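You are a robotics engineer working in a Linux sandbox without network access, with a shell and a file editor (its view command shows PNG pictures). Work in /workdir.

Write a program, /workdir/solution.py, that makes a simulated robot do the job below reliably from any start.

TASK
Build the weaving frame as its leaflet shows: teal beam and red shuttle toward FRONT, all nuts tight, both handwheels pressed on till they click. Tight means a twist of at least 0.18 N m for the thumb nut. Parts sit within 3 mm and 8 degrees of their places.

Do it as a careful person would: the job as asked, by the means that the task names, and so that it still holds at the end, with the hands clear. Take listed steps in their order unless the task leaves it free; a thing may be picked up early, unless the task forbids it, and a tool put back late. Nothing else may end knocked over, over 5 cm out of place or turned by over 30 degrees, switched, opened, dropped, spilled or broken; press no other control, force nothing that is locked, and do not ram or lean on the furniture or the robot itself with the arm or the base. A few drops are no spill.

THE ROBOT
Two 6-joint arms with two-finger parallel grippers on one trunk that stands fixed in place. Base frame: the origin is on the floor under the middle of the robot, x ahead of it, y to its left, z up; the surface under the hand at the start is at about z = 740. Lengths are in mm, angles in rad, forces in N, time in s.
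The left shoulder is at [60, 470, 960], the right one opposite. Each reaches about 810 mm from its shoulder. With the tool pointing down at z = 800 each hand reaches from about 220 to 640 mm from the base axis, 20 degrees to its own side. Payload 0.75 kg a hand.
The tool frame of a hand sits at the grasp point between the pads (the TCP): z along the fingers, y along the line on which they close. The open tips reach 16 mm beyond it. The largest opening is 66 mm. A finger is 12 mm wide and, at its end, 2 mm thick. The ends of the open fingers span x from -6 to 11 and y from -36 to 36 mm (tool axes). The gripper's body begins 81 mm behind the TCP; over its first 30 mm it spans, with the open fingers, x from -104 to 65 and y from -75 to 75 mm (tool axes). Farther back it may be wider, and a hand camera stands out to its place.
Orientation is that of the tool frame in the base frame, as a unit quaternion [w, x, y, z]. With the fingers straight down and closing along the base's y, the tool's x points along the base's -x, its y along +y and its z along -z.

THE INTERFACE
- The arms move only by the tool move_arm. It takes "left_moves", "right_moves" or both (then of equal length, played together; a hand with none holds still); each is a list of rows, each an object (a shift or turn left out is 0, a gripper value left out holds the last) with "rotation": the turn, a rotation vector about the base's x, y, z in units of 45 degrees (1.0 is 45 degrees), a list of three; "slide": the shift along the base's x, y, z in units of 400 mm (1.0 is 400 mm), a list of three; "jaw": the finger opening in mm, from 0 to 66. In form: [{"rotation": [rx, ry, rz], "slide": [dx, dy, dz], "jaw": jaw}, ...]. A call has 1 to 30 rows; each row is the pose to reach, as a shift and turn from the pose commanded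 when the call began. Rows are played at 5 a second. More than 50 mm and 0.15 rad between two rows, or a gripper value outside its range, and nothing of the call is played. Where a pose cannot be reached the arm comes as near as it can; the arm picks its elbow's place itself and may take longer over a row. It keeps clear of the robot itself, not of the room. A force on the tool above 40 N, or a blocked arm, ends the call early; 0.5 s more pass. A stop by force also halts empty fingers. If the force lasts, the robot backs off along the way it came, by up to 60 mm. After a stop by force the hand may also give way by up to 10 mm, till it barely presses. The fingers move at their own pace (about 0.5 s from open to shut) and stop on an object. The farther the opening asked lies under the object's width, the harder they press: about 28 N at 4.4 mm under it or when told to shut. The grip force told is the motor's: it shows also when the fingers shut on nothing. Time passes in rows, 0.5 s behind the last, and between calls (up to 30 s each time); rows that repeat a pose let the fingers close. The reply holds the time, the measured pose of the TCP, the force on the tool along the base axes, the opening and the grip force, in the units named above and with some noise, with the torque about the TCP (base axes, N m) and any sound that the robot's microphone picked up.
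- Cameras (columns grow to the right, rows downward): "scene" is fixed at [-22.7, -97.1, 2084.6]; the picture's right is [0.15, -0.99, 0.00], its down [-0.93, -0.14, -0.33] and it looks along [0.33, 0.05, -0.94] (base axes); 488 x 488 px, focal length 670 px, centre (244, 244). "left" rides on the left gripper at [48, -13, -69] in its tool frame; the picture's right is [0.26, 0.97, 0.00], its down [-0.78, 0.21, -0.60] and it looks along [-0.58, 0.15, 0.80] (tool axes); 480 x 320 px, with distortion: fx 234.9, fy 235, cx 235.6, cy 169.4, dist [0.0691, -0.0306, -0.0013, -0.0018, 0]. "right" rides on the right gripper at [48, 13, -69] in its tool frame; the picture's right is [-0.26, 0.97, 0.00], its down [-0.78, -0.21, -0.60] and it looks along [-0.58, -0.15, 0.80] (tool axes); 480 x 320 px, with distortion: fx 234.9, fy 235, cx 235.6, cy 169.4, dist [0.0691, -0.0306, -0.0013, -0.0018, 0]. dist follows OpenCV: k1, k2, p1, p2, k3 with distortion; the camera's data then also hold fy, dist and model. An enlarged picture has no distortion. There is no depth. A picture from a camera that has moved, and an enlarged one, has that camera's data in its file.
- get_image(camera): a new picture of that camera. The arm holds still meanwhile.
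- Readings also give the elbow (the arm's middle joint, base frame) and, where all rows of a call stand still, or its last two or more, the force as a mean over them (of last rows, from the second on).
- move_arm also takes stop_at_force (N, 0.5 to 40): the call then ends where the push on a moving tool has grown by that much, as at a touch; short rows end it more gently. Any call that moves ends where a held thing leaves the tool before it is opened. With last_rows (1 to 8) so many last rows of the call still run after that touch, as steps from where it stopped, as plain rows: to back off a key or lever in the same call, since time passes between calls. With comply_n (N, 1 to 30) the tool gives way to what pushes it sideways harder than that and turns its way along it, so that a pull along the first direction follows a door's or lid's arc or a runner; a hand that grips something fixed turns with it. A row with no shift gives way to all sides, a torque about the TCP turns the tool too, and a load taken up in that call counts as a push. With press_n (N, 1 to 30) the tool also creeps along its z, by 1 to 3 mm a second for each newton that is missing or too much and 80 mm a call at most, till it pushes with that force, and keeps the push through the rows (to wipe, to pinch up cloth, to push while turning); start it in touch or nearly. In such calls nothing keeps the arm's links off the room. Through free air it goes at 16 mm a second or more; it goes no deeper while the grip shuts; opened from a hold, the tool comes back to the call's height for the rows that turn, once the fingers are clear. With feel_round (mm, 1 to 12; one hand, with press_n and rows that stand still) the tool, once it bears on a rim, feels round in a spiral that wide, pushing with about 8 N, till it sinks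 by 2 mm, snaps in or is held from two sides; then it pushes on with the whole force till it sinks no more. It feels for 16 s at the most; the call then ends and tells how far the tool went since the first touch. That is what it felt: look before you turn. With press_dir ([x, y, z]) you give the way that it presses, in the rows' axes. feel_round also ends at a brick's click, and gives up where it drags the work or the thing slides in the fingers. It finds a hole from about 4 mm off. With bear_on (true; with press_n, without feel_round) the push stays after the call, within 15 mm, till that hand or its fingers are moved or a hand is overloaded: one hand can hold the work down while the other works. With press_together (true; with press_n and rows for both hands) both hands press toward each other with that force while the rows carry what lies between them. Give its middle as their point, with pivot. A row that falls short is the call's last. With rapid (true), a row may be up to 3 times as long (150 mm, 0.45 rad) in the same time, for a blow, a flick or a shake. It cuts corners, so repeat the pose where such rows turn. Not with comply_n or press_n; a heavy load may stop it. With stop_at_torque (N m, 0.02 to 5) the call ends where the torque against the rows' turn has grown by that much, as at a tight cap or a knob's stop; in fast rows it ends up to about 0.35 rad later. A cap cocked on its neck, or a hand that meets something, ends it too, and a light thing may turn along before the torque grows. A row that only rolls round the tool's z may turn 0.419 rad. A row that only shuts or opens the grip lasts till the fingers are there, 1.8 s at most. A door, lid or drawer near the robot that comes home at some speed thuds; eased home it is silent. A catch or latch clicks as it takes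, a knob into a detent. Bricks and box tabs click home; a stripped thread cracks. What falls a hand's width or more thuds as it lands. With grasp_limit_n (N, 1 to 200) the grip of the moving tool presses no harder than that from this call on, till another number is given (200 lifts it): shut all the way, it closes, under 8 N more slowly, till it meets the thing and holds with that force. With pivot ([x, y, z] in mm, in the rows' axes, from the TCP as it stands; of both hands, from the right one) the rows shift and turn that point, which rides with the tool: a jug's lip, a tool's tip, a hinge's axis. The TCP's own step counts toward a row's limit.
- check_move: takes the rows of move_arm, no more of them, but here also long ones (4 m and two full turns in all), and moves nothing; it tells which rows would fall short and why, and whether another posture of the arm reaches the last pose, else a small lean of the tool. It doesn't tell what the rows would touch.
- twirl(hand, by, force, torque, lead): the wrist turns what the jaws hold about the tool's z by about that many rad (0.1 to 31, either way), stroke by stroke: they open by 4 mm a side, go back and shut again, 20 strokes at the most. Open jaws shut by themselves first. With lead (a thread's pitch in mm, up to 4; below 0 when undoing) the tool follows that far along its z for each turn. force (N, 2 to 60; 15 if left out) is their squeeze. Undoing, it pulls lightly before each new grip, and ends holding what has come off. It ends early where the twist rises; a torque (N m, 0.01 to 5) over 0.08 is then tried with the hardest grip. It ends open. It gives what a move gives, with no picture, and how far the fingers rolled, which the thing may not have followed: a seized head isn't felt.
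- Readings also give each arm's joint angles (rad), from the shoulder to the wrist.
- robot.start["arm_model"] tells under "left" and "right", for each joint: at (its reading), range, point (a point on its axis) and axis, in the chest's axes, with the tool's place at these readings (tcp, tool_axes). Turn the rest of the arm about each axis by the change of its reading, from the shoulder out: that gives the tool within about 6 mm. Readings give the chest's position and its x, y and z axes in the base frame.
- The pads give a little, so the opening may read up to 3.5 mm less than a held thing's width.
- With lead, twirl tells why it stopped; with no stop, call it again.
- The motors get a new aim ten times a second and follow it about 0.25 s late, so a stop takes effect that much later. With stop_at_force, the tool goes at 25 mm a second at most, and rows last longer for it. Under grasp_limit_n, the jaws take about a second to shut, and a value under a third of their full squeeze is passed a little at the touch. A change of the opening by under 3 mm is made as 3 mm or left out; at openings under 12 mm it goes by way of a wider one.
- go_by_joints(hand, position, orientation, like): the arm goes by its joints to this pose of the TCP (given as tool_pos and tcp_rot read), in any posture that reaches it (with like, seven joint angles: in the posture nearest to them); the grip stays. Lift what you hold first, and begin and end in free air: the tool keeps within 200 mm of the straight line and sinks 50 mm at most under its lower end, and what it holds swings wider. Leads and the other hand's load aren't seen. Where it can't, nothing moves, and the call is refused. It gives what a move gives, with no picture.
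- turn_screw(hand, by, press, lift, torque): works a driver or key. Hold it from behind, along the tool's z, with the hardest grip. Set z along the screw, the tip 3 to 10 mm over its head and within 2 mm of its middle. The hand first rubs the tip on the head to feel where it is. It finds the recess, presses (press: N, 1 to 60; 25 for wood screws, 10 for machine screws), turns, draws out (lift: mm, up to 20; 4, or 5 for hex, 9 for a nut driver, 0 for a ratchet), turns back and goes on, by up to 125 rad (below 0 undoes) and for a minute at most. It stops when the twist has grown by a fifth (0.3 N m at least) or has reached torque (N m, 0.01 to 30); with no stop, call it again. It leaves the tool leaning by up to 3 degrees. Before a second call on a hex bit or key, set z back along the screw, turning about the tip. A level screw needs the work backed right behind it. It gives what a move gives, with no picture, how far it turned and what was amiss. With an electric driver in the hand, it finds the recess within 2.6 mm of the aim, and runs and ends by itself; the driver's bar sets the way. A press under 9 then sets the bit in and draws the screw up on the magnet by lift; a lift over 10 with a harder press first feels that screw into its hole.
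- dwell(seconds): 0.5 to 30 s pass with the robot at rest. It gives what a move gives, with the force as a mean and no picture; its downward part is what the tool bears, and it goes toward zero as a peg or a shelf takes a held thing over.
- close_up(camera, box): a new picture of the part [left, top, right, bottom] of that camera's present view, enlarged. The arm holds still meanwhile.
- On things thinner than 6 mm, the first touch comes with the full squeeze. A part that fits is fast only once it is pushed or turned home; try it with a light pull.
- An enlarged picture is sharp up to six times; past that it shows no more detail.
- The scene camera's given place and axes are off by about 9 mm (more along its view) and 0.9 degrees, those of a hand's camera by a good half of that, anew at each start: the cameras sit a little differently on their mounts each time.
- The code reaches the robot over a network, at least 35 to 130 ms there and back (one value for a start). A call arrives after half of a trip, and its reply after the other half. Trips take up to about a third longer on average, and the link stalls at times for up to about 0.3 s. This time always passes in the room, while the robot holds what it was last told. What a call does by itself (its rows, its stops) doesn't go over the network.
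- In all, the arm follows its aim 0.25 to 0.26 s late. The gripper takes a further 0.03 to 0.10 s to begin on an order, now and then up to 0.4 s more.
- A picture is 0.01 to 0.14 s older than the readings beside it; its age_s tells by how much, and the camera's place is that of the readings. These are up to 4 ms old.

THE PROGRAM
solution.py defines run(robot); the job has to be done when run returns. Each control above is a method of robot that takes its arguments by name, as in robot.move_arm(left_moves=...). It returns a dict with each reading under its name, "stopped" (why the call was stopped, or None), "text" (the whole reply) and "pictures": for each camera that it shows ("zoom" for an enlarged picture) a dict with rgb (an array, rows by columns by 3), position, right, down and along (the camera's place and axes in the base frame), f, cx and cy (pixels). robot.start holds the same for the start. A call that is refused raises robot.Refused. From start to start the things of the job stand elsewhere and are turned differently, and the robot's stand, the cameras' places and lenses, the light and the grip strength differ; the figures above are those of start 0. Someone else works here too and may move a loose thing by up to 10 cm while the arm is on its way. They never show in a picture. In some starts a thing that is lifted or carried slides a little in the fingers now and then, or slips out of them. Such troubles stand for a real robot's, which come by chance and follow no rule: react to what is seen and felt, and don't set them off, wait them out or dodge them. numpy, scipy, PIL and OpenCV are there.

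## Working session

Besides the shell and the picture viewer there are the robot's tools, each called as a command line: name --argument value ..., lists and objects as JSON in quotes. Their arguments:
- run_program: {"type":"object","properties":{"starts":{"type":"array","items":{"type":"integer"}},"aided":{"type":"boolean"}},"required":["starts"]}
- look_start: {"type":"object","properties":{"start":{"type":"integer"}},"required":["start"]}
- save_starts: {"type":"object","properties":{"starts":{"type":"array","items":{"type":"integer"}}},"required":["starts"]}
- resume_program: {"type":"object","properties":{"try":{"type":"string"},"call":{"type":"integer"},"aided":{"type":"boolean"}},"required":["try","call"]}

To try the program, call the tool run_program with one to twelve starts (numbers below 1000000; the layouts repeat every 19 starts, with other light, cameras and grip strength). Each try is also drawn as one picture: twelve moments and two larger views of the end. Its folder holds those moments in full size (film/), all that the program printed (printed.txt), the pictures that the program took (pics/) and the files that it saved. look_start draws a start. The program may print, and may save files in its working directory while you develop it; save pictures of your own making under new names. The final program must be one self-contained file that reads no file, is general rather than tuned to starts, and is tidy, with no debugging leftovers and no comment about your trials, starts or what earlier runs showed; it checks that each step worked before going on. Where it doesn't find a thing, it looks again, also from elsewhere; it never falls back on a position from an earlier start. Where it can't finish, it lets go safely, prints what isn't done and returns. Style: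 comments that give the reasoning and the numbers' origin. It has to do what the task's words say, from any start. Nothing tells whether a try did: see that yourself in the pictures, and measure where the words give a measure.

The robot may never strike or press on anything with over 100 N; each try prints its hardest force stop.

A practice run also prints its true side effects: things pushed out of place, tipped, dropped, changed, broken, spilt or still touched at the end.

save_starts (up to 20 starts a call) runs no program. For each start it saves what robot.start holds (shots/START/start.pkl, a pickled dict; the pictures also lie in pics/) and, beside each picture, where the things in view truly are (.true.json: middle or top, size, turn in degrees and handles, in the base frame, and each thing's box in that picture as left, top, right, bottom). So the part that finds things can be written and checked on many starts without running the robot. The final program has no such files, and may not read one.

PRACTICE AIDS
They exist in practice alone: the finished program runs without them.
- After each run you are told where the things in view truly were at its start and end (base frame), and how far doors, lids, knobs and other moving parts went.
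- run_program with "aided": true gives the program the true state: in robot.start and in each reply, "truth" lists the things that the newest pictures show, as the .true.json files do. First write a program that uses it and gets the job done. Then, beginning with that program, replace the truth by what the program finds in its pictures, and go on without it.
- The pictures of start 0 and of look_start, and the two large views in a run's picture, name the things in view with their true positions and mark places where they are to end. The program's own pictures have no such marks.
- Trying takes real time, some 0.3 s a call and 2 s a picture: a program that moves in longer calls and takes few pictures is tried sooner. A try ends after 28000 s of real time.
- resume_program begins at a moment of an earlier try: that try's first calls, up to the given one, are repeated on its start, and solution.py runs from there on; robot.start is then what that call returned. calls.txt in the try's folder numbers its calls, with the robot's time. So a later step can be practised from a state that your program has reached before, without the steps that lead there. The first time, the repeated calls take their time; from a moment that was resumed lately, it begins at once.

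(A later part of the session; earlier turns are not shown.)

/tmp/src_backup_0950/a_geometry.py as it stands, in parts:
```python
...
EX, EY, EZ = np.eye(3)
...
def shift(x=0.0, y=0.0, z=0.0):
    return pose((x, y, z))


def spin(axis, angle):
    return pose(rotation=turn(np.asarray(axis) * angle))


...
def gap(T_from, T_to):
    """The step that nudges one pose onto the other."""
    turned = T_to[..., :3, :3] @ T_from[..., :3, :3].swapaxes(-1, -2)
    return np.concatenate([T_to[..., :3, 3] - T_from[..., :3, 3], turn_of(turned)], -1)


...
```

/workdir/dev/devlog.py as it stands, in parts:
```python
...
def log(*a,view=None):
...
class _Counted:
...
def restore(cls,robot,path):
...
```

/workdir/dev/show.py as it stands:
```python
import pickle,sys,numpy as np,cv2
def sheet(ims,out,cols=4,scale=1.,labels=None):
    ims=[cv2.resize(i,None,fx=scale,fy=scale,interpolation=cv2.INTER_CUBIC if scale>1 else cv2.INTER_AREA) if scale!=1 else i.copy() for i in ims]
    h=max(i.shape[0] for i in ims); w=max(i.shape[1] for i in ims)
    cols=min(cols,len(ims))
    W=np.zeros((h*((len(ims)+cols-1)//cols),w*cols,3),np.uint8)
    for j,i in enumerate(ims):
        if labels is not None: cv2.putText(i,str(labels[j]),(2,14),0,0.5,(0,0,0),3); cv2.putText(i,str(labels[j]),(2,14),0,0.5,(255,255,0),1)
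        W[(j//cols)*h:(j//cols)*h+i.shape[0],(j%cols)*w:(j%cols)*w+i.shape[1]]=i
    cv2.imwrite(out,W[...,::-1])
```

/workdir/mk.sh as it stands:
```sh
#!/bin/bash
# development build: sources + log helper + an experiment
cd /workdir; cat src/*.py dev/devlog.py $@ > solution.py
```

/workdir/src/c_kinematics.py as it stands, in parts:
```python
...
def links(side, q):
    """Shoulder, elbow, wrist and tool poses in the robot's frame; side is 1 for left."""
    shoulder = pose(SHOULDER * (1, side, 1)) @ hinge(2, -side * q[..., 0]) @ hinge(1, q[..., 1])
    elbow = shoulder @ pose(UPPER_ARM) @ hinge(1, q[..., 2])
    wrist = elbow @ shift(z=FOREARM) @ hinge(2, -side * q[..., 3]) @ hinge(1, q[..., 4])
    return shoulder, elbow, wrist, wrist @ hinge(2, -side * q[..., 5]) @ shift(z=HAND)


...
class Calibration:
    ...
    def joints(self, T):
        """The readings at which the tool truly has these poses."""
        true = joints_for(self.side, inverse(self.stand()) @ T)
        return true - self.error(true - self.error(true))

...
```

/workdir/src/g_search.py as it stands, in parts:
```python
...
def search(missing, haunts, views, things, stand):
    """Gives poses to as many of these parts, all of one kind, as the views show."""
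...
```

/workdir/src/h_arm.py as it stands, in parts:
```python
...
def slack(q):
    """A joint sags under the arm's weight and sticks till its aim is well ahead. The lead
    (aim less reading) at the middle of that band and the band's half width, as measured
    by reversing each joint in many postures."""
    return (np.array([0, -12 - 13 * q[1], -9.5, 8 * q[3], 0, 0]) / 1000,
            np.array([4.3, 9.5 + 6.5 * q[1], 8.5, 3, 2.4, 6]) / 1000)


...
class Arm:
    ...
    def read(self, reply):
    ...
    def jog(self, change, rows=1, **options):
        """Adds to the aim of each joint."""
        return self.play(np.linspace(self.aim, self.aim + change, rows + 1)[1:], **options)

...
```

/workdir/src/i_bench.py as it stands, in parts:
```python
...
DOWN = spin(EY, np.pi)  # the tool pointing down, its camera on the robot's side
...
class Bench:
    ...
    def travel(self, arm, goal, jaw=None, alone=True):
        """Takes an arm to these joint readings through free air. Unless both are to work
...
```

resume_program --try "049_start39" --call 1016

```text
start 39: the program crashed; ended at 1755 s after 162 calls; force stops 0; side effects: sl heddle is still touched; picture: runs/053_start39/film.png
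truly, at the start (base frame, mm): frame base middle [534.0, -102.0, 790.0], turned 5.0 degrees; frame side middle [520.0, 75.0, 771.0], turned -91.0 degrees; frame side middle [520.0, 137.0, 771.0], turned -89.0 degrees; teal cloth beam middle [507.0, -332.0, 771.0], turned 0.0 degrees; cream warp beam middle [573.0, -332.0, 771.0], turned 0.0 degrees; bearing cap middle [380.0, 290.0, 754.0], turned 29.0 degrees; bearing cap middle [510.0, 196.0, 760.0], turned -24.0 degrees; bearing cap middle [585.0, 289.0, 751.0], turned 166.0 degrees; bearing cap middle [648.0, 196.0, 755.0], turned 75.0 degrees; heddle middle [628.0, -325.0, 796.0], turned -90.0 degrees; shed stick middle [452.0, -325.0, 773.0], turned -90.0 degrees; red stick shuttle middle [405.0, -325.0, 773.0], turned -90.0 degrees; handwheel middle [346.0, -230.0, 772.0], turned -161.0 degrees; handwheel middle [346.0, -300.0, 772.0], turned -161.0 degrees; thumb nut middle [355.0, 190.0, 757.0], turned -90.0 degrees; thumb nut middle [355.0, 128.0, 757.0], turned -90.0 degrees
truly, at the end (base frame, mm): frame base middle [406.0, -91.0, 790.0], turned -17.0 degrees; frame side middle [338.0, -72.0, 787.0], turned 163.0 degrees; frame side middle [474.0, -111.0, 787.0], turned 163.0 degrees; teal cloth beam middle [393.0, -156.0, 796.0], turned 74.0 degrees; cream warp beam middle [432.0, -31.0, 796.0], turned 74.0 degrees; bearing cap middle [317.0, -148.0, 813.0], turned 163.0 degrees; bearing cap middle [363.0, 5.0, 813.0], turned -15.0 degrees; bearing cap middle [498.0, -35.0, 813.0], turned -14.0 degrees; bearing cap middle [450.0, -188.0, 813.0], turned 163.0 degrees; heddle middle [408.0, -91.0, 843.0], turned -17.0 degrees; shed stick middle [451.0, -325.0, 773.0], turned -90.0 degrees; red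 stick shuttle middle [404.0, -325.0, 773.0], turned -90.0 degrees; handwheel middle [473.0, -179.0, 796.0], turned 74.0 degrees; thumb nut middle [367.0, 20.0, 830.0], turned 96.0 degrees; thumb nut middle [446.0, -203.0, 830.0], turned -169.0 degrees; thumb nut middle [312.0, -162.0, 830.0], turned 156.0 degrees
Trouble: the fingers did not get round the heddle.
Traceback (most recent call last):
  File "solution.py", line 3185, in run
    ok=b.build(); log('END',ok,[s.name for s in b.seats if not s.done]); print('END',ok,[s.name for s in b.seats if not s.done])
  File "solution.py", line 3101, in build
    self.advance()
    ~~~~~~~~~~~~^^
  File "solution.py", line 3013, in advance
    return self.carry_out(move) if move else self.make_way()
           ~~~~~~~~~~~~~~^^^^^^
  File "solution.py", line 2950, in carry_out
    self.fit_in(move)
    ~~~~~~~~~~~^^^^^^
  File "solution.py", line 2957, in fit_in
    opening, witness = self.insert(move)
                       ~~~~~~~~~~~^^^^^^
  File "solution.py", line 2373, in insert
    stalled = not self.sink(arm, goal, depth)
                  ~~~~~~~~~^^^^^^^^^^^^^^^^^^
  File "solution.py", line 2318, in sink
    height = self.lower(arm, self.guided(part, goal), np.zeros(3), depth, 2.0)
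  File "solution.py", line 2232, in lower
    arm.steer(shift(z=off[2] - step) @ goal @ inverse(arm.load.T), at)
    ~~~~~~~~~^^^^^^^^^^^^^^^^^^^^^^^^^^^^^^^^^^^^^^^^^^^^^^^^^^^^^^^^^
  File "solution.py", line 1468, in steer
    return self.jog(change)
           ~~~~~~~~^^^^^^^^
  File "solution.py", line 1425, in jog
    return self.play(np.linspace(self.aim, self.aim + change, rows + 1)[1:], **options)
           ~~~~~~~~~^^^^^^^^^^^^^^^^^^^^^^^^^^^^^^^^^^^^^^^^^^^^^^^^^^^^^^^^^^^^^^^^^^^
  File "solution.py", line 1359, in play
    reply = self.note(self.robot.move_arm(**rows, **options))
                      ~~~~~~~~~~~~~~~~~~~^^^^^^^^^^^^^^^^^^^
  File "solution.py", line 3153, in f
    if _tm.time()-_T0>_LOG.get('limit',7000): log('OUT OF TIME'); raise RuntimeError('dev time limit')
                                                                  ^^^^^^^^^^^^^^^^^^^^^^^^^^^^^^^^^^^^
RuntimeError: dev time limit
```

```bash
cd /workdir; grep -v "steer\|follow" runs/053_start39/log.txt | sed -e 's/  */ /g' | cut -c1-190 | head -90
```

```text
[1016 0s 0] CHECKPOINT 1016
[1016 0s 1] MOVE wheel right 3.55 to [-66. -89.] lean [ 0. 0.26 -0.97]
[1019 1505s 8] #1 look right True [ 0.1 -0.2 -0.2 -0.8 1.2 -0.9] 1
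[1019 1505s 8] measure wheel 1 tries 3 0.71 [-0.1 0.07 0.42 24.65 -0.05 -0.38]
[1019 1505s 8] odd 0.0
[1024 1510s 11] reached [-0.04 1.47 -0.48]
[1025 1511s 13] gripped 38.0 39.8
[1027 1513s 16] #2 look right True [ 0.3 -0. -0.2 -1.1 2.3 -1.2] 1
[1027 1513s 16] measure wheel 1 tries 0 0.78 [ 0.03 0.01 -0.45 -18.74 0.02 6.42]
[1032 1528s 36] holding [ 1.04 -4.45 20.99] [ 1.94 0.73 -6.97 -1.58 -4.15 -0.72]
[1033 1528s 37] #3 look right True [-0.4 0.1 0.2 -2.7 -0.5 -1. ] 3
[1033 1528s 37] measure wheel 1 tries 0 0.97 [ 0. 0.14 -0.2 -1.19 -3.87 10.04]
[1033 1528s 37] measure base 13 tries 0 0.61 [ 0.63 -0.83 0.11 -0.18 -0.39 -7.69]
[1040 1534s 59] touched [ 0.15 -10.09 0.53] [ 2.79 -0.57 -0.1 ]
[1041 1540s 82] rubbed [1.4] [-5.63 3.53 -1.59] [ 0.26 0.84 -1.09 0. ] [-3.9 -4.31 5.8 ]
[1043 1544s 105] shoved 12 [] [ 6.43 -7.55 2.69] [-4.8 -0.65 22.1 ] [ 0.76 1.15 -0.58 -5.86 -1.12 9.83]
[1044 1548s 122] >> None heard: snap
[1044 1548s 122] shoved 18 ['snap'] [ 9.25 -10.82 4.99] [-7.16 1.4 20.61] [-1.09 1.38 -0.66 -4.82 4.43 4.35]
[1045 1552s 135] shoved 1 ['snap'] [ 3.71 0.51 -2.5 ] [-0.88 0.29 19.7 ] [-1.19 1.61 0.25 -0.52 -4.24 2.12]
[1045 1552s 135] pushed ['snap'] [1.19 1.61 0.25] [ 3.71 0.51 -2.5 ]
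[1050 1558s 152] #4 look right True [ 0. 0.2 -0. -1.7 -0.5 -1.1] 1
[1050 1558s 152] measure base 14 tries 0 0.72 [ 0.03 0.35 0.16 -0.08 -0.09 -3.18]
[1050 1558s 152] measure wheel 1 tries 0 0.79 [ 0.22 0.1 -0.1 2.34 7.5 -17.07]
[1050 1558s 152] SEATED? wheel True 0.68 [ 0.22 0.1 -0.1 2.34 7.5 -17.07]
[1050 1558s 152] CHECKPOINT 1050
[1050 1558s 152] MOVE wheel right 4.42 to [ 66. -89.] lean [ 0. 0.26 -0.97]
[1053 1567s 158] #5 look right True [ 0.3 -0.4 0.1 1.7 1.5 -1.1] 1
[1053 1567s 158] measure wheel 1 tries 0 0.76 [ 0.22 0.18 0.37 7.86 -0.09 3.16]
[1053 1567s 158] odd 47.66
[1057 1571s 161] reached [-1.11 -0.31 -0.11]
[1058 1572s 162] gripped 38.0 39.8
[1060 1573s 165] #6 look right True [ 0.3 -0.4 0.1 0.6 2.4 -0.8] 1
[1060 1573s 165] measure wheel 1 tries 0 0.78 [ 0.09 -0.68 -0.48 -39.68 -0.23 3.88]
[1065 1588s 188] holding [ 0.56 -3.04 21.49] [ 0.16 -1.91 -7.29 -5.97 -4.08 -6.06]
[1066 1588s 189] #7 look right True [ 0.3 -0.3 -0.1 -1.8 -0.5 0.2] 3
[1066 1588s 189] measure wheel 1 tries 0 0.94 [ 0.01 0.03 0.06 -1.37 -4.46 1.19]
[1066 1588s 189] measure base 14 tries 0 0.53 [ 0.29 0.58 0.03 -0.05 -0.07 4.26]
[1076 1596s 220] touched [ -1.85 -12.27 -6.61] [ 4.02 0.71 -2.7 ]
[1077 1601s 239] rubbed [1.4] [ 0.65 2.8 -0.93] [ 0.26 0.84 -1.09 0. ] [ 0.94 -2.72 1.6 ]
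[1078 1607s 261] rubbed [2.8] [-0.27 1.25 -5.62] [ 0.51 1.67 -2.19 -0. ] [-0.54 -1.69 2.2 ]
[1079 1612s 288] rubbed [4.2] [-0.32 2. -8.23] [ 0.77 2.51 -3.28 -0. ] [-2.89 -3.83 1. ]
[1080 1614s 293] pushed [] [ 2.41 -13.47 -10.94] [-0.2 0. 0.4]
[1082 1614s 297] #8 look right True [-0.5 -0.9 -0.3 -3.6 -1.6 0.1] 15
[1082 1614s 297] measure wheel 1 tries 0 0.89 [ 0.07 0.01 0.08 -0.1 -1.09 5.21]
[1082 1614s 297] measure base 14 tries 0 0.31 [ 0.01 -0.01 -0.02 0.02 0.2 4.54]
[1082 1614s 297] frame unseen
[1093 1624s 330] touched [ 0.22 -13.13 -2. ] [ 6.36 2.75 -2.3 ]
[1094 1629s 351] rubbed [1.4] [-1.29 1.91 -0.98] [ 0.26 0.84 -1.09 0. ] [ 1.26 -1.73 4.1 ]
[1095 1635s 371] rubbed [2.8] [-7.31 2.75 0.2 ] [ 0.51 1.67 -2.19 -0. ] [-9.13 -9.99 9.4 ]
[1097 1640s 392] shoved 12 [] [ 5.91 -8.24 2.19] [-2.44 -3.19 21.8 ] [ 0.22 -0.62 -1.39 3.38 4.35 -1.25]
[1098 1643s 408] >> None heard: snap
[1098 1643s 408] shoved 18 ['snap'] [ 9.96 -10.14 0.49] [-8.35 2.02 22.81] [-1.26 -0.47 -1.52 3.01 9.96 -1.74]
[1099 1647s 423] shoved 1 ['snap'] [ 4.98 3.48 -3.7 ] [ 0.97 -2.45 21.5 ] [-1.35 -0.55 -1.45 -1.32 2.24 -7.45]
[1099 1647s 423] pushed ['snap'] [-0.91 1.13 -1.44] [ 4.98 3.48 -3.7 ]
[1104 1653s 438] #9 look right True [ 0.3 0.1 0. -2.4 -1.6 -0.8] 4
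[1104 1653s 439] measure base 15 tries 0 0.52 [-0.83 0.12 -0.18 -0.2 0.36 0.52]
[1104 1653s 439] measure wheel 1 tries 1 0.74 [ 1.4 -0.01 -0.62 5.03 16.57 9.27]
[1104 1653s 439] SEATED? wheel True 1.99 [ 1.4 -0.01 -0.62 5.03 16.57 9.27]
[1104 1653s 439] CHECKPOINT 1104
[1104 1653s 439] MOVE heddle right 3.13 to [0. 0.] lean [ 0. -0.5 -0.87]
[1107 1661s 445] #10 look right True [-1.2 0. -0.5 -2.6 -1.4 0.3] 11
[1107 1661s 445] measure heddle 1 tries 11 0.53 [ 0.79 -0.02 -0.01 -0.05 54.48 -3.68]
[1107 1661s 445] odd 0.0
[1112 1666s 452] reached [-3.2 0.36 6.52]
[1112 1666s 452] TROUBLE the fingers did not get round the heddle
[1112 1666s 452] CHECKPOINT 1112
[1119 1675s 461] #11 look right False [0. 0. 0. 0. 0. 0.] False
[1119 1675s 465] frame 0.38 [ 14.25 10.77 5.31 8.78 -56.86 25.39]
[1121 1685s 472] #12 look right True [-0.2 0.2 0.1 -0.5 -0.7 -0.8] 1
[1121 1685s 480] frame 0.51 [-0.26 -0.03 0.81 0.87 -2.78 -0.04]
[1123 1697s 489] #13 look right True [ 0.2 -0.4 -0. 0.7 0.5 -0. ] 0
[1123 1697s 490] frame 0.63 [-0.21 -0.07 0.67 0.12 -5.74 2.45]
[1123 1697s 490] measure base 15 tries 0 0.82 [-0.24 0.02 0.12 -0.08 -0.14 0.55]
[1125 1702s 495] #14 look right True [-0.1 -0.1 0.1 0.3 -1.3 -0.8] 1
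[1125 1702s 495] measure heddle 1 tries 6 0.6 [ 6.15 1.74 0.88 0.76 -152.41 0.37]
[1125 1702s 495] CHECKPOINT 1125
[1125 1702s 495] MOVE heddle right 2.21 to [0. 0.] lean [ 0. 0.26 -0.97]
[1127 1704s 498] #15 look right True [-0.1 -0.3 -0.3 -0.1 -0. -0.5] 1
[1127 1704s 498] measure heddle 1 tries 11 0.54 [-0.21 -0.12 -0.01 0.89 3.45 0.18]
[1127 1704s 498] odd 0.0
[1131 1708s 501] reached [-0.06 1.14 -0.18]
[1132 1709s 504] gripped 7.3 8
[1134 1711s 508] #16 look right True [-0.1 -0.1 -0. 0.2 0.2 -0.9] 0
[1134 1711s 508] measure heddle 1 tries 2 0.78 [-1.77 1.51 -0.31 19.48 30.89 4.12]
[1135 1716s 515] watch 193 [2.87] [[-0.61 -0.34 -0.71]]
[1137 1720s 521] #17 look left True [ 0.4 -0.5 0.1 -0.6 0.2 -1.5] 4
[1138 1720s 522] #18 look right True [ 0.2 -0.4 -0.2 1.7 -0.5 0.1] 2
[1138 1720s 522] measure base 15 tries 0 0.66 [ 0.15 -0.26 0.08 0.09 0.09 -1.6 ]
[1138 1720s 522] measure base 15 tries 0 0.81 [ 0.39 0.02 0.08 0.24 -0.1 -1.33]
[1138 1720s 523] measure heddle 1 tries 9 0.59 [ 3.47 -2.78 -0.07 -36.29 -17.76 5.32]
```

```bash
cd /workdir; sed -e 's/  */ /g' runs/053_start39/log.txt | awk '{c=substr($1,2)+0} (c>=1033&&c<=1041)||(c>=1066&&c<=1096)||(c>=1107&&c<=1112)' | cut -c1-190
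```

```text
[1033 1528s 37] #3 look right True [-0.4 0.1 0.2 -2.7 -0.5 -1. ] 3
[1033 1528s 37] measure wheel 1 tries 0 0.97 [ 0. 0.14 -0.2 -1.19 -3.87 10.04]
[1033 1528s 37] measure base 13 tries 0 0.61 [ 0.63 -0.83 0.11 -0.18 -0.39 -7.69]
[1034 1529s 41] follow right 1 [-0.92 0.64 -0.93 -1.71 -1.72 4.48] [ 3.83 1.21 -2. ]
[1034 1529s 41] steer [-2.3 1.01 -0.96 -1.71 -1.72 4.48] [ 4.3 -36.15 -1. 9.49 -2.4 6. ] [ 3.83 1.21 -2. ]
[1035 1530s 43] steer [ -2.35 0.88 -0.23 -3.96 -10.78 4.57] [ 2.99 -8.07 -4.13 11.08 0.04 0.86] [-0.2 0. 1.3]
[1036 1531s 46] steer [ -2.33 0.92 0.46 -6.71 -17.58 4.7 ] [ 3.12 -8.15 -5.2 11.44 3.49 -0.88] [-0.92 -0.88 1.4 ]
[1037 1532s 49] steer [ -2.43 0.59 0.04 -11.06 -24.81 0.06] [ 2.51 -33.52 -4.54 11.96 2.86 -0.84] [ 3.69 -0.39 -2.2 ]
[1038 1532s 52] steer [ -2.55 0.21 -0.7 -15.26 -29.3 1.96] [ 2.74 -31.81 -5.26 9.49 7.49 2.34] [ 3.83 1.31 -3.1 ]
[1039 1533s 54] steer [ -2.36 0.82 -0.99 -17.14 -35.22 4.41] [ 4.47 -7.91 -6.44 8.3 10.82 3.11] [ 1.28 -0.93 -0.2 ]
[1040 1534s 59] touched [ 0.15 -10.09 0.53] [ 2.79 -0.57 -0.1 ]
[1041 1540s 82] rubbed [1.4] [-5.63 3.53 -1.59] [ 0.26 0.84 -1.09 0. ] [-3.9 -4.31 5.8 ]
[1066 1588s 189] #7 look right True [ 0.3 -0.3 -0.1 -1.8 -0.5 0.2] 3
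[1066 1588s 189] measure wheel 1 tries 0 0.94 [ 0.01 0.03 0.06 -1.37 -4.46 1.19]
[1066 1588s 189] measure base 14 tries 0 0.53 [ 0.29 0.58 0.03 -0.05 -0.07 4.26]
[1067 1589s 193] follow right 1 [ 0.08 0.12 0.19 -1.99 2.5 3.79] [ 7.2 4.33 -2.71]
[1067 1589s 193] steer [-2.37 0.81 0.18 -1.99 2.5 3.79] [ 4.3 -42.79 -1. 8.65 -2.4 -3.59] [ 7.2 4.33 -2.71]
[1068 1590s 196] steer [-0.06 -0.22 -1.35 -7.6 -8.92 -0.69] [ 3.82 -41.72 0.47 6.68 -7.4 -5.17] [ 3.21 0.23 -1. ]
[1069 1590s 199] steer [ 0.09 0.3 2.88 -4.38 -15.19 -0.19] [ 3.7 -19.71 3.61 6.51 -9.22 -6.72] [-5.88 -3.56 1.2 ]
[1070 1591s 202] steer [ -0.07 -0.24 2.17 -5.2 -17.95 -3.25] [ 3.27 -47.47 13.74 6.69 -14.98 -7.9 ] [-2.12 -0.75 -1.8 ]
[1071 1592s 205] steer [ -0.03 -0.1 1.9 -5.1 -18.33 -3.38] [ 3.29 -49.42 12.17 4.64 -12.18 -1.76] [ 3.56 2.42 -2.1 ]
[1072 1593s 209] steer [ -0.02 -0.04 1.69 -5.05 -19.04 -4.17] [ 3.25 -51.94 12.45 3.33 -11.22 3.51] [ 3.84 1.91 -1.6 ]
[1073 1594s 211] steer [ -0.04 -0.13 -1.52 -2.96 -14.92 3.01] [ 3.17 -45.38 7.04 6.89 -4.73 1.93] [ 7.29 3.83 -1.61]
[1074 1594s 214] steer [ 0.44 1.46 5.42 5.3 -28.54 4.71] [ 3.39 -24.25 11.9 9.73 -10.73 -8.41] [-6.2 -4.36 1. ]
[1075 1595s 217] steer [ 0.56 1.86 5.41 3.33 -29.2 4.72] [ 4.61 -44.75 8.53 11.24 -7.78 -9.31] [ 5.87 2.96 -2. ]
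[1076 1596s 220] touched [ -1.85 -12.27 -6.61] [ 4.02 0.71 -2.7 ]
[1077 1601s 239] rubbed [1.4] [ 0.65 2.8 -0.93] [ 0.26 0.84 -1.09 0. ] [ 0.94 -2.72 1.6 ]
[1078 1607s 261] rubbed [2.8] [-0.27 1.25 -5.62] [ 0.51 1.67 -2.19 -0. ] [-0.54 -1.69 2.2 ]
[1079 1612s 288] rubbed [4.2] [-0.32 2. -8.23] [ 0.77 2.51 -3.28 -0. ] [-2.89 -3.83 1. ]
[1080 1614s 293] pushed [] [ 2.41 -13.47 -10.94] [-0.2 0. 0.4]
[1081 1614s 296] follow right 1 [-0.66 -1.23 1.36 -0.53 -7.5 -1.56] [-6.88 -3.34 1.81]
[1082 1614s 297] #8 look right True [-0.5 -0.9 -0.3 -3.6 -1.6 0.1] 15
[1082 1614s 297] measure wheel 1 tries 0 0.89 [ 0.07 0.01 0.08 -0.1 -1.09 5.21]
[1082 1614s 297] measure base 14 tries 0 0.31 [ 0.01 -0.01 -0.02 0.02 0.2 4.54]
[1082 1614s 297] frame unseen
[1083 1616s 303] follow right 3 [ 0.09 -0.27 -2.11 1.03 7.21 -3.15] [ 7.4 4.23 -2.6 ]
[1084 1617s 306] follow right 1 [ 0.49 -0.94 0.74 -1.76 1.13 -1.34] [-6.19 -3.76 1.5 ]
[1084 1617s 306] steer [-0.22 -0.72 0.74 -1.76 1.13 -1.34] [ 2.24 -9.65 -17.87 5.87 0.24 1.33] [-6.19 -3.76 1.5 ]
[1085 1618s 309] steer [-0.68 -2.25 -1.54 -3.26 2.34 2.84] [ 1.81 -44.79 -3.42 4.35 -1.33 -4.09] [ 0.21 0.5 -1.6 ]
[1086 1618s 312] steer [ 0.13 0.44 1.36 10.22 -5.98 -2.76] [ 2.4 -18.21 2.4 6.83 -10.62 -6.88] [-5.07 -2.98 1.1 ]
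[1087 1619s 315] steer [ 0.15 0.5 1.78 10. -9.46 -0.24] [ 2.32 -41.1 0.1 6.52 -9.63 -6.86] [-0.51 -0.49 -2. ]
[1088 1620s 317] steer [ 0.22 0.74 1.58 9.64 -13.49 -0.57] [ 2.55 -43.07 0.1 6.49 -12.35 -8.07] [ 0.22 1. -1.5 ]
[1089 1621s 320] steer [ -2.31 0.99 0.55 8.95 -12.53 1.66] [ 2.5 -44.38 2.99 9.55 -12.67 -11.76] [ 0.49 -0.41 -1.3 ]
[1090 1622s 322] steer [ -2.47 0.47 -0.67 4.18 -13.64 1.26] [ 2.45 -41.37 0.35 11.51 -6.48 -8.62] [ 7. 4.24 -2.6 ]
[1091 1622s 325] steer [ 0.01 0.03 2.52 2.13 -25.58 -1.34] [ 2.47 -18.99 2.99 10.15 -6.63 -6.09] [-4.74 -1.79 0.6 ]
[1092 1623s 327] steer [ -0.1 -0.33 2.22 1.67 -26.82 1.29] [ 2.4 -44.27 5.63 9.03 -4.43 -6.2 ] [ 3.33 1.22 -1.4 ]
[1093 1624s 330] touched [ 0.22 -13.13 -2. ] [ 6.36 2.75 -2.3 ]
[1094 1629s 351] rubbed [1.4] [-1.29 1.91 -0.98] [ 0.26 0.84 -1.09 0. ] [ 1.26 -1.73 4.1 ]
[1095 1635s 371] rubbed [2.8] [-7.31 2.75 0.2 ] [ 0.51 1.67 -2.19 -0. ] [-9.13 -9.99 9.4 ]
[1107 1661s 445] #10 look right True [-1.2 0. -0.5 -2.6 -1.4 0.3] 11
[1107 1661s 445] measure heddle 1 tries 11 0.53 [ 0.79 -0.02 -0.01 -0.05 54.48 -3.68]
[1107 1661s 445] odd 0.0
[1108 1663s 447] follow right 5 [ -2.27 1.12 -16.69 -1.67 28.44 3.29] [ 4.4 -0.3 1.29]
[1108 1663s 447] steer [ -2.8 1.11 -20.69 -1.67 28.44 3.29] [ -1.76 -42.83 -1. 5.68 -2.4 -6. ] [ 4.4 -0.3 1.29]
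[1109 1664s 448] steer [ 2.72 0.56 7.59 -3.25 -25.75 -0.35] [ -1.86 -52.26 24.31 6.13 -19.07 -14.15] [-6. -0.06 0.91]
[1110 1665s 449] steer [ 0.91 0.01 6.82 -6.36 -12.62 -4.11] [ -1.93 -49.81 18.38 5.4 -15.61 -7.54] [-3.01 -0.43 0.7 ]
[1111 1665s 449] steer [ 0.14 -0.41 7.17 -7.84 -10.55 -1.92] [ -2.13 -52.12 21.23 3.82 -16.03 -7.13] [-2.99 0.17 1.5 ]
[1112 1666s 452] reached [-3.2 0.36 6.52]
[1112 1666s 452] TROUBLE the fingers did not get round the heddle
[1112 1666s 452] CHECKPOINT 1112
```

```bash
cd /workdir; cat > dev/e41.py <<'E'
def run(robot):
    b=restore(Job,_Counted(robot),'/workdir/runs/049_start39/state/1016.pkl'); _LOG['limit']=1500
    data=[]; arm=b.arms[1]
    for k,(spot,lean) in enumerate((((-60,-150,130),0),((90,-200,130),0.3))):
        T=shift(*spot)@spin(EY,-lean)@DOWN
        b.travel(arm,arm.model.joints(T)); log('q',arm.q)
        def rec(tag):
            r=_LOG['last']; data.append((k,tag,arm.aim.copy(),arm.q.copy(),np.array(r[arm.name+'_ft_force']),np.array(r[arm.name+'_wrist_torque'])))
        rec('start')
        e=np.eye(6)[1]/1000
        for d in [4]*13+[-4]*13+[4]*11+[-28,-4,0,28,4,0,-28,0,28,0]:
            arm.jog(d*e); rec(d)
        for d in [-28,28,-28,28]:
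            arm.jog(d*e,4); rec(d+0.4)
        e=np.eye(6)[2]/1000
        for d in [4]*7+[-4]*8+[4]*7:
            arm.jog(d*e); rec(100+d)
        _pk.dump(data,open('k.pkl','wb'))
E
./mk.sh dev/e41.py
```

```text
(no output)
```

resume_program --try "049_start39" --call 1016

```text
start 39: the program ran to its end; ended at 1623 s after 149 calls; force stops 0; side effects: none; picture: runs/054_start39/film.png
truly, at the start (base frame, mm): frame base middle [534.0, -102.0, 790.0], turned 5.0 degrees; frame side middle [520.0, 75.0, 771.0], turned -91.0 degrees; frame side middle [520.0, 137.0, 771.0], turned -89.0 degrees; teal cloth beam middle [507.0, -332.0, 771.0], turned 0.0 degrees; cream warp beam middle [573.0, -332.0, 771.0], turned 0.0 degrees; bearing cap middle [380.0, 290.0, 754.0], turned 29.0 degrees; bearing cap middle [510.0, 196.0, 760.0], turned -24.0 degrees; bearing cap middle [585.0, 289.0, 751.0], turned 166.0 degrees; bearing cap middle [648.0, 196.0, 755.0], turned 75.0 degrees; heddle middle [628.0, -325.0, 796.0], turned -90.0 degrees; shed stick middle [452.0, -325.0, 773.0], turned -90.0 degrees; red stick shuttle middle [405.0, -325.0, 773.0], turned -90.0 degrees; handwheel middle [346.0, -230.0, 772.0], turned -161.0 degrees; handwheel middle [346.0, -300.0, 772.0], turned -161.0 degrees; thumb nut middle [355.0, 190.0, 757.0], turned -90.0 degrees; thumb nut middle [355.0, 128.0, 757.0], turned -90.0 degrees
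truly, at the end (base frame, mm): frame base middle [407.0, -92.0, 790.0], turned -17.0 degrees; frame side middle [339.0, -73.0, 787.0], turned 163.0 degrees; frame side middle [475.0, -112.0, 787.0], turned 163.0 degrees; teal cloth beam middle [395.0, -157.0, 796.0], turned 74.0 degrees; cream warp beam middle [433.0, -31.0, 796.0], turned 74.0 degrees; bearing cap middle [317.0, -149.0, 813.0], turned 163.0 degrees; bearing cap middle [364.0, 4.0, 813.0], turned -15.0 degrees; bearing cap middle [499.0, -36.0, 813.0], turned -14.0 degrees; bearing cap middle [451.0, -189.0, 813.0], turned 163.0 degrees; heddle middle [628.0, -325.0, 796.0], turned -90.0 degrees; shed stick middle [452.0, -325.0, 773.0], turned -90.0 degrees; red stick shuttle middle [405.0, -325.0, 773.0], turned -90.0 degrees; handwheel middle [346.0, -230.0, 773.0], turned 3.0 degrees; thumb nut middle [368.0, 19.0, 830.0], turned 95.0 degrees; thumb nut middle [447.0, -204.0, 830.0], turned -169.0 degrees; thumb nut middle [313.0, -163.0, 830.0], turned 156.0 degrees
```

```bash
cd /workdir/dev; cat > t62.py <<'E'
from core import *
import glob
D=pickle.load(open(sorted(glob.glob('/workdir/runs/05[4-9]_start39/k.pkl'))[-1],'rb'))
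K=np.array([83,240,245,50,100,30.])
last=None
for k,tag,aim,q,f,t in D:
    J=gap(links(-1,q)[3],links(-1,q+1e-5*np.eye(6))[3])/1e-5*np.r_[[1e-3]*3,1,1,1]
    tau=-J@np.r_[f,t]; mid,half=slack(q)
    if tag=='start': print('q',q.round(2),'half',(half*1e3).round(1)); last=q
    j=2 if tag!='start' and tag>50 else 1
    print(f'{str(tag):5} dq{1e3*(q-last)[j]:5.1f} lead{1e3*(aim-q-mid)[j]:6.1f} read{1e3*tau[j]/K[j]:6.1f}',end=' | ' if D.index((k,tag,aim,q,f,t)) is None else ' | ') if False else None
    print(f'{str(tag):5} {1e3*(q-last)[j]:5.1f} {1e3*(aim-q-mid)[j]:6.1f} {1e3*tau[j]/K[j]:6.1f}'); last=q
E
python t62.py | pr -4 -t -w 140
```

```text
q [0.57 0.4  1.63 0.   1.16 0.53]  4	   6.5	 11.2	 0.6	      start   0.0   13.4   -2.7		 4	 4.2   16.6    3.9
start	0.0   12.1   -1.3	   -28	  -3.0	-13.8	-1.4	      4	      0.7   16.7    0.0		 -28	 0.5  -12.0   -4.3
4	5.8   10.4   -0.9	   -4	  -3.0	-14.8	-1.8	      4	      8.1   12.6   -0.2		 -4	-0.7  -15.3   -3.7
4	1.8   12.6    0.0	   0	  -0.3	-14.6	-3.8	      4	      3.4   13.3    0.2		 0	-3.9  -11.4   -3.8
4	8.2    8.5   -1.7	   28	   2.5	 11.0	 0.4	      4	      4.3   13.1   -0.2		 28	-0.9   17.5    1.1
4	0.3   12.1   -0.3	   4	   7.2	  7.9	-2.3	      4	      0.7   16.5    0.7		 4	 7.3   14.3   -1.1
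4	6.1   10.1    0.3	   0	   0.3	  7.6	-0.1	      4	      7.3   13.3    0.3		 0	 0.0   14.2    0.2
4	2.7   11.5    0.9	   -28	  -9.2	-11.3	-0.9	      4	      0.4   16.8    1.2		 -28	-1.0  -12.8   -3.9
4	1.4   14.1    1.4	   0	  -0.7	-10.6	-2.4	      4	      4.8   16.1    1.4		 0	-0.3  -12.5   -3.2
4	4.6   13.6    0.8	   28	   5.0	 12.4	-0.8	      4	      7.5   12.6   -0.8		 28	-0.8   16.2    3.6
4	7.0   10.7   -0.2	   0	   0.3	 12.1	 0.3	      4	      1.6   15.1   -0.2		 0	-0.0   16.3    1.1
4	1.4   13.3    2.1	   -27.6  -2.4	-13.5	-1.7	      4	      3.4   15.7    1.0		 -27.6	 0.9  -12.6   -2.1
4	2.0   15.3    0.4	   28.4	   4.4	 10.1	-0.2	      4	      4.5   15.3    1.9		 28.4	-0.5   16.0    2.3
4	6.8   12.6    0.2	   -27.6  -5.7	-12.2	-1.7	      4	      9.2   10.2   -0.1		 -27.6	 0.3  -12.4   -2.1
4	5.3   11.3   -0.6	   28.4	   1.8	 14.0	 0.5	      -4      0.3    5.9   -2.9		 28.4	 2.6   13.1   -2.1
-4	0.9    6.4   -0.8	   104	   1.4	  5.6	 0.5	      -4     -0.0    1.9   -1.7		 104	-0.5   -1.2    3.7
-4	0.4    2.0    1.4	   104	   1.1	  8.4	 0.2	      -4     -0.2   -1.9   -4.0		 104	 0.8	1.9    1.4
-4     -0.5   -1.5   -1.1	   104	   7.3	  5.2	 3.5	      -4      0.1   -6.0   -0.4		 104	 5.8	0.2    3.8
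-4     -0.1   -5.4    0.0	   104	   5.9	  3.3	 2.2	      -4     -0.2   -9.8   -2.7		 104	 3.7	0.5    2.4
-4     -0.2   -9.2   -4.2	   104	   1.3	  6.0	 0.7	      -4     -0.0  -13.8   -4.1		 104	 2.2	2.3    1.9
-4     -2.7  -10.6   -2.1	   104	   6.8	  3.2	 0.0	      -4     -5.4  -12.4   -1.3		 104	 3.7	2.6    3.0
-4     -0.4  -14.2   -3.5	   104	   1.7	  5.6	 3.2	      -4     -3.3  -13.1   -1.7		 104	 3.0	3.5    0.8
-4     -1.7  -16.5   -2.8	   96	   0.2	  1.3	-2.2	      -4     -2.1  -15.0   -3.5		 96	 0.2   -0.7    0.9
-4     -6.0  -14.5   -4.0	   96	  -0.3	 -2.3	-4.1	      -4     -5.9  -13.2   -1.6		 96	-0.7   -4.0   -6.4
-4     -6.0  -12.6   -1.6	   96	  -5.0	 -1.3	-5.4	      -4     -5.6  -11.6   -0.2		 96	-4.3   -3.7   -5.5
-4	0.1  -16.7   -4.1	   96	  -5.3	 -0.0	-2.6	      -4     -3.8  -11.9   -2.2		 96	-3.4   -4.3    0.0
-4     -7.8  -13.0   -2.6	   96	  -1.9	 -2.2	-3.3	      -4     -1.2  -14.6   -3.1		 96	-2.7   -5.6   -3.0
-4     -2.5  -14.5   -0.3	   96	  -8.9	  2.7	-3.9	      4	     -1.0   -9.6   -1.1		 96	-3.0   -6.6   -6.2
4      -0.2  -10.3   -3.5	   96	  -2.6	  1.4	-5.1	      4	     -0.2   -5.4    0.9		 96	-0.3  -10.3   -1.0
4      -0.2   -6.1   -1.9	   96	  -4.1	  1.4	-2.3	      4	     -0.6   -0.8    1.0		 96	-5.0   -9.3   -6.4
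4	0.0   -2.2    1.9	   104	   0.6	  4.8	 0.8	      4	      0.2    3.0   -1.8		 104	-0.2   -5.1   -2.2
4      -0.7    2.6    0.2	   104	   1.9	  6.9	 1.7	      4	     -0.0    7.0   -1.6		 104	 1.6   -2.7    4.7
4	0.9    5.7   -0.6	   104	   2.2	  8.7	 3.6	      4	     -0.2   11.1   -1.7		 104	 0.1	1.3    1.8
4	0.2    9.5    1.6	   104	   2.6	 10.1	 1.0	      4	      0.8   14.4    0.5		 104	 1.8	3.4    3.6
4	2.4   11.1    1.2	   104	   9.9	  4.2	 1.0	      4	      3.4   15.0    0.6		 104	 8.9   -1.5    1.4
4	3.5   11.6    2.3	   104	   1.2	  7.0	-0.4	      4	      0.3   18.7    4.7		 104	 1.9	0.6   -1.7
4	1.3   14.3    1.4	   104	   6.3	  4.7	 1.5	      4	      6.1   16.7    3.2		 104	 2.2	2.3    0.9
4	4.8   13.6    1.7	   q [ 0.4   0.6   1.33 -0.15  0.99
```

```bash
cd /workdir; python - <<'E'
import re,glob,numpy as np
tot=0;big=[]
for f in sorted(glob.glob('runs/049_start*/log.txt')):
    L=open(f).read().splitlines()
    for i,l in enumerate(L):
        m=re.search(r'follow (\w+) (\d+) \[([^\]]*)\] \[([^\]]*)\]',l)
        if m:
            v=np.array(m[3].split(),float); tot+=1
            if np.linalg.norm(v[:3])>6: big.append((f[14:16],l.split()[0][1:],m[2],v.round(0),m[4],re.sub(r'\s+',' ',L[i+1])[14:90]))
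print(tot,len(big))
for b in big[:45]: print(*b)
E
```

```text
2657 145
38 185 11 [-3. -0. -5.  3. 13. -2.]  3.18 -3.91 -1.31  #40 look left True [-0. -0.1 -0.1 -0.9 -0.7 1. ] 1
38 187 11 [  1.   2.   6. -16.  -6.  -2.]  0.9 -1.2  0.5  #41 look left True [ 0.4 -0.1 -0.2 -0.5 0.6 -0.3] 0
38 273 11 [ -3.   0. -13. -16.  11.   1.] -2.95 -3.64 -1.5   #56 look right True [ 0. 0. -0.1 -1.9 2.1 -0.7] 2
38 275 11 [  1.  -2.  16.  11. -10. -13.] 1.88 1.82 0.6   #57 look right True [ 0.2 -0.1 0. -0.9 1.2 -0.1] 0
38 367 5 [-0.  0.  6. -0. -6. -1.] -0.52 -0.1  -2.6   follow left 18 [ 0.59 -1.08 0.84 0.64 -0.92 1.48] [ 2.91 -0.21 1.28]
38 497 6 [-2.  3. -8.  6. 10.  2.]  0.09  0.2  -1.3   #89 look left True [ 0.2 0. 0.1 -0.1 1.8 0.1] 0
38 499 18 [-3. -4.  3. -5. -2. -5.]  1.2  -1.8   1.39  follow right 15 [ 1.37 1.02 0.31 -3.45 -0.54 0.97] [-6.15 -4.57 -0.72]
38 954 14 [-0. -2. -6.  7.  2. -2.]  0.8  -1.2   0.99 3] follow right 16 [-0.89 -0.1 0.67 5.07 -8.21 6.19] [-4.93 -5.76 -1.62]
38 1067 1 [-10.   2.   5.  -2.   4.   3.]  1.4   9.12 -1.   39] follow right 1 [-9.48 5.86 1.98 12.89 2.02 21.36] [ 0.1 0.5 -2.2]
38 1068 1 [-9.  6.  2. 13.  2. 21.]  0.1  0.5 -2.2 42] follow right 1 [-1.19 -1.49 -2.87 -5.65 1.66 4.39] [ 0.11 0.3 -2.3 ]
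38 1078 1 [-10.   1.   3.  -1.   4.   2.]  0.5   8.81 -1.8  82] follow right 1 [-9.04 4.08 0.43 -2.54 4.75 16.7 ] [ 2.43 6.43 -1.89]
38 1079 1 [-9.  4.  0. -3.  5. 17.]  2.43  6.43 -1.89 85] follow right 1 [ 2.81 -0.62 -0.95 4.55 -0.69 -4.87] [-1.31 -7.52 -0. ]
38 1096 1 [-10.   3.   5.   5.   4.   9.]  0.21  8.1  -0.6  78] follow right 1 [-7.8 5.25 0.34 1.56 -0.73 13.65] [ 1.92 7.82 -2.2 ]
38 1097 1 [-8.  5.  0.  2. -1. 14.]  1.92  7.82 -2.2  81] follow right 1 [ 1.09 -0.57 1.22 -2.16 -0.4 -1.77] [-1.31 -7.92 0.1 ]
38 1116 5 [-0. -1.  7. 14. -1. -1.] -0.3   0.79 -2.5  62] follow right 5 [ 1.2 -0.41 -1.54 -3.68 -5.09 -5.31] [ 0.09 1.4 -1.6 ]
38 1149 6 [-10.   8.   5.  28.  -4.  -3.] -5.67 -0.67 -5.23 75] follow left 6 [ -2.51 0.72 4.01 -11.05 -3.77 -5.62] [-0.31 0.2 -1.8 ]
38 1165 36 [-30.  10.  -8.  -2. -43.  56.] 2.17 1.73 1.31 82] travel [-0.17 0.09 -0.08 0.02 0.02 -0.11]
38 1216 6 [ 0. -0.  6. -2. -1.  1.]  0.79 -1.6  -1.61 72] follow left 1 [ 1.47 -1.42 0.16 -5.77 -6.45 0.26] [ 1.38 -1.1 -2.61]
38 1220 33 [-21.   7.  -4.   1. -38.  21.] 1.37 2.02 0.81 79] travel [-0.12 0.07 -0.05 0.02 0.01 -0.1 ]
38 1235 3 [-17.  -0.  -2.  16.  19. -11.]  14.61 -13.33  -8.5  34] >> None heard: pop
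38 1236 3 [ 20.  -1.   2. -16. -24.  14.]  0.78 -2.8  -2.21 40] follow left 3 [-2.59 -0.21 1.43 -2.52 4.44 1.24] [-1.49 3.2 0.31]
38 1246 6 [-12.  -6.  -1.   0.  11. -11.] -1.5   3.2  -0.69 10] follow right 6 [-2.9 -1.09 9.23 14.77 -6.41 3.15] [-0.89 0.19 -2.9 ]
38 1259 6 [-3. -1.  9. 15. -6.  3.] -0.89  0.19 -2.9  11] follow right 1 [ 0.67 0.21 -0.4 0.07 -1.84 -1.03] [ 6.83 6.38 -0.27]
38 1263 13 [-4. -2. -4. -2. -2. -2.]  1.   -0.6   0.59 21] follow right 19 [ 3.08 -1.38 0.21 -0.46 -2.8 -1.74] [-7.19 -1.18 -0.13]
39 63 28 [ 2. -0.  6. -8. -6.  2.] -4.9   5.29 -0.39 #20 look left True [ 0.6 -0.3 -0.1 1.7 1.8 -0.6] 1
39 190 10 [ -4.   4. -37.  45.  17. -10.] -5.93  9.19 21.41  lowered 41.86 of 0 owed 0.0 [ -5.39 5.96 -41.86 45.34 16.63 -10.05] [-5.93 
39 192 7 [  5.  -5.  34. -48. -13.  10.]  0.78 -0.91 -2.7   follow left 6 [-0.73 -0.43 -1.74 2.99 2.87 -3.39] [ 0.99 -0.32 -1.4 ]
39 478 5 [ -4.   2. -10.  13.  24.  -1.]  0.5  -0.11  1.9   steer [ -3.85 1.99 -14.7 12.7 23.52 -0.84] [ 4.3 -8.46 -18. -3.64 -2.4 6. ]
39 483 5 [  3.  -1.   5.  -8. -20.   3.]  3.67 -1.56 -2.61  #86 look left True [ 0.4 -0.2 -1. 0.9 0.1 -1.3] 9
39 907 69 [ 3. -0.  5. -1.  4. 12.]  0.37 -1.51  0.5  1] #153 look left True [-0. -0.2 -0.1 -0.2 -1. -0.9] 0
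39 1035 1 [  9.  -4.   1.   2.  -7. -27.] -4.12 -0.8   0.8  20] follow right 1 [ 1.9 -1.67 1.03 2.84 -3.22 -1.91] [-3.71 -0.21 1.1 ]
39 1051 6 [ 24. -15.   3.   6. -24. -71.]  1.41  0.67 -1.6  73] follow left 6 [ -0.74 -0.2 6.16 -14.95 -6.71 -8.56] [ 0.49 -0.21 -2.4 ]
39 1064 6 [ -1.  -0.   6. -15.  -7.  -9.]  0.49 -0.21 -2.4  74] follow left 1 [-0.2 0.11 -0.83 5.52 3.81 5.22] [ 5.54 -8.9 -1.02]
39 1094 4 [ 15.  -7.   1.   8. -31. -22.] -16.64  -5.81   5.91 52] >> None heard: pop
39 1095 3 [-17.  12.  -0.  -7.  32.  41.] -5.36 -2.48  0.8  56] follow right 4 [ 2.95 -3.69 0.27 1.06 -1.91 -12.93] [ 5.87 2.86 -2.2 ]
39 1103 1 [  7.  -4.  -3.  -1.  -7. -19.] -6.07 -2.86  0.2  81] follow right 1 [ 1.96 -2.29 -0.2 0.35 -4.92 -4.31] [-6.85 -2.24 1.2 ]
39 1110 1 [  8.  -4.  -1.  -1. -12. -16.] -5.05 -2.28  0.4  03] follow right 1 [ 1.3 -3.24 -0.33 1.52 -3.13 -7.45] [-5.97 -2.96 1.3 ]
39 1120 1 [  7.  -5.  -5.  -6.  -8. -16.] -4.64 -1.79  0.3  36] follow right 1 [ 2.27 -2.38 0.71 1.89 0.53 -7.74] [-6.05 -2.06 0.5 ]
39 1132 6 [ 2. -7. 10. -1. 11.  1.]  17.61   4.7  -12.11 88] follow left 6 [ 0.02 -0.92 7.43 -14.22 -6.81 -1.15] [ 1.38 -1.02 -1.9 ]
39 1145 6 [  0.  -1.   7. -14.  -7.  -1.]  1.38 -1.02 -1.9  91] follow left 1 [ 0.25 0.65 -0.05 4.4 -0.27 4.93] [ 5.54 -8.9 -0.62]
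39 1149 17 [ 19. -17.  -8.  42.  -9. -28.] -2.56 -2.44  1.1  12] #188 look right True [ 0.3 0.7 -0.1 0.9 1. -0.7] 5
39 1187 9 [ 19.  -8.   2.  12. -24. -21.] -5.   -4.28  0.2  56] follow right 4 [-0.51 0.06 4.25 -1.46 0.03 -1.32] [ 3.86 2.71 -0.4 ]
39 1192 5 [ -2.  -3. -15. -16.  15.  -3.] -5.15 -2.08 -0.   77] follow right 3 [ 3.6 2.81 17.41 12.96 -15.49 9.23] [0.61 0.38 1.7 ]
39 1193 3 [  4.   3.  17.  13. -15.   9.] 0.61 0.38 1.7  84] follow right 3 [-0.04 0.28 7.28 8.75 -9.84 -2.83] [ 3.46 2.52 -2.5 ]
39 1194 3 [ -0.   0.   7.   9. -10.  -3.]  3.46  2.52 -2.5  84] steer [ 0.14 0.34 7.27 8.75 -9.84 -2.83] [ -4.3 -23.27 -18. 1.81 2.4 6. 
```

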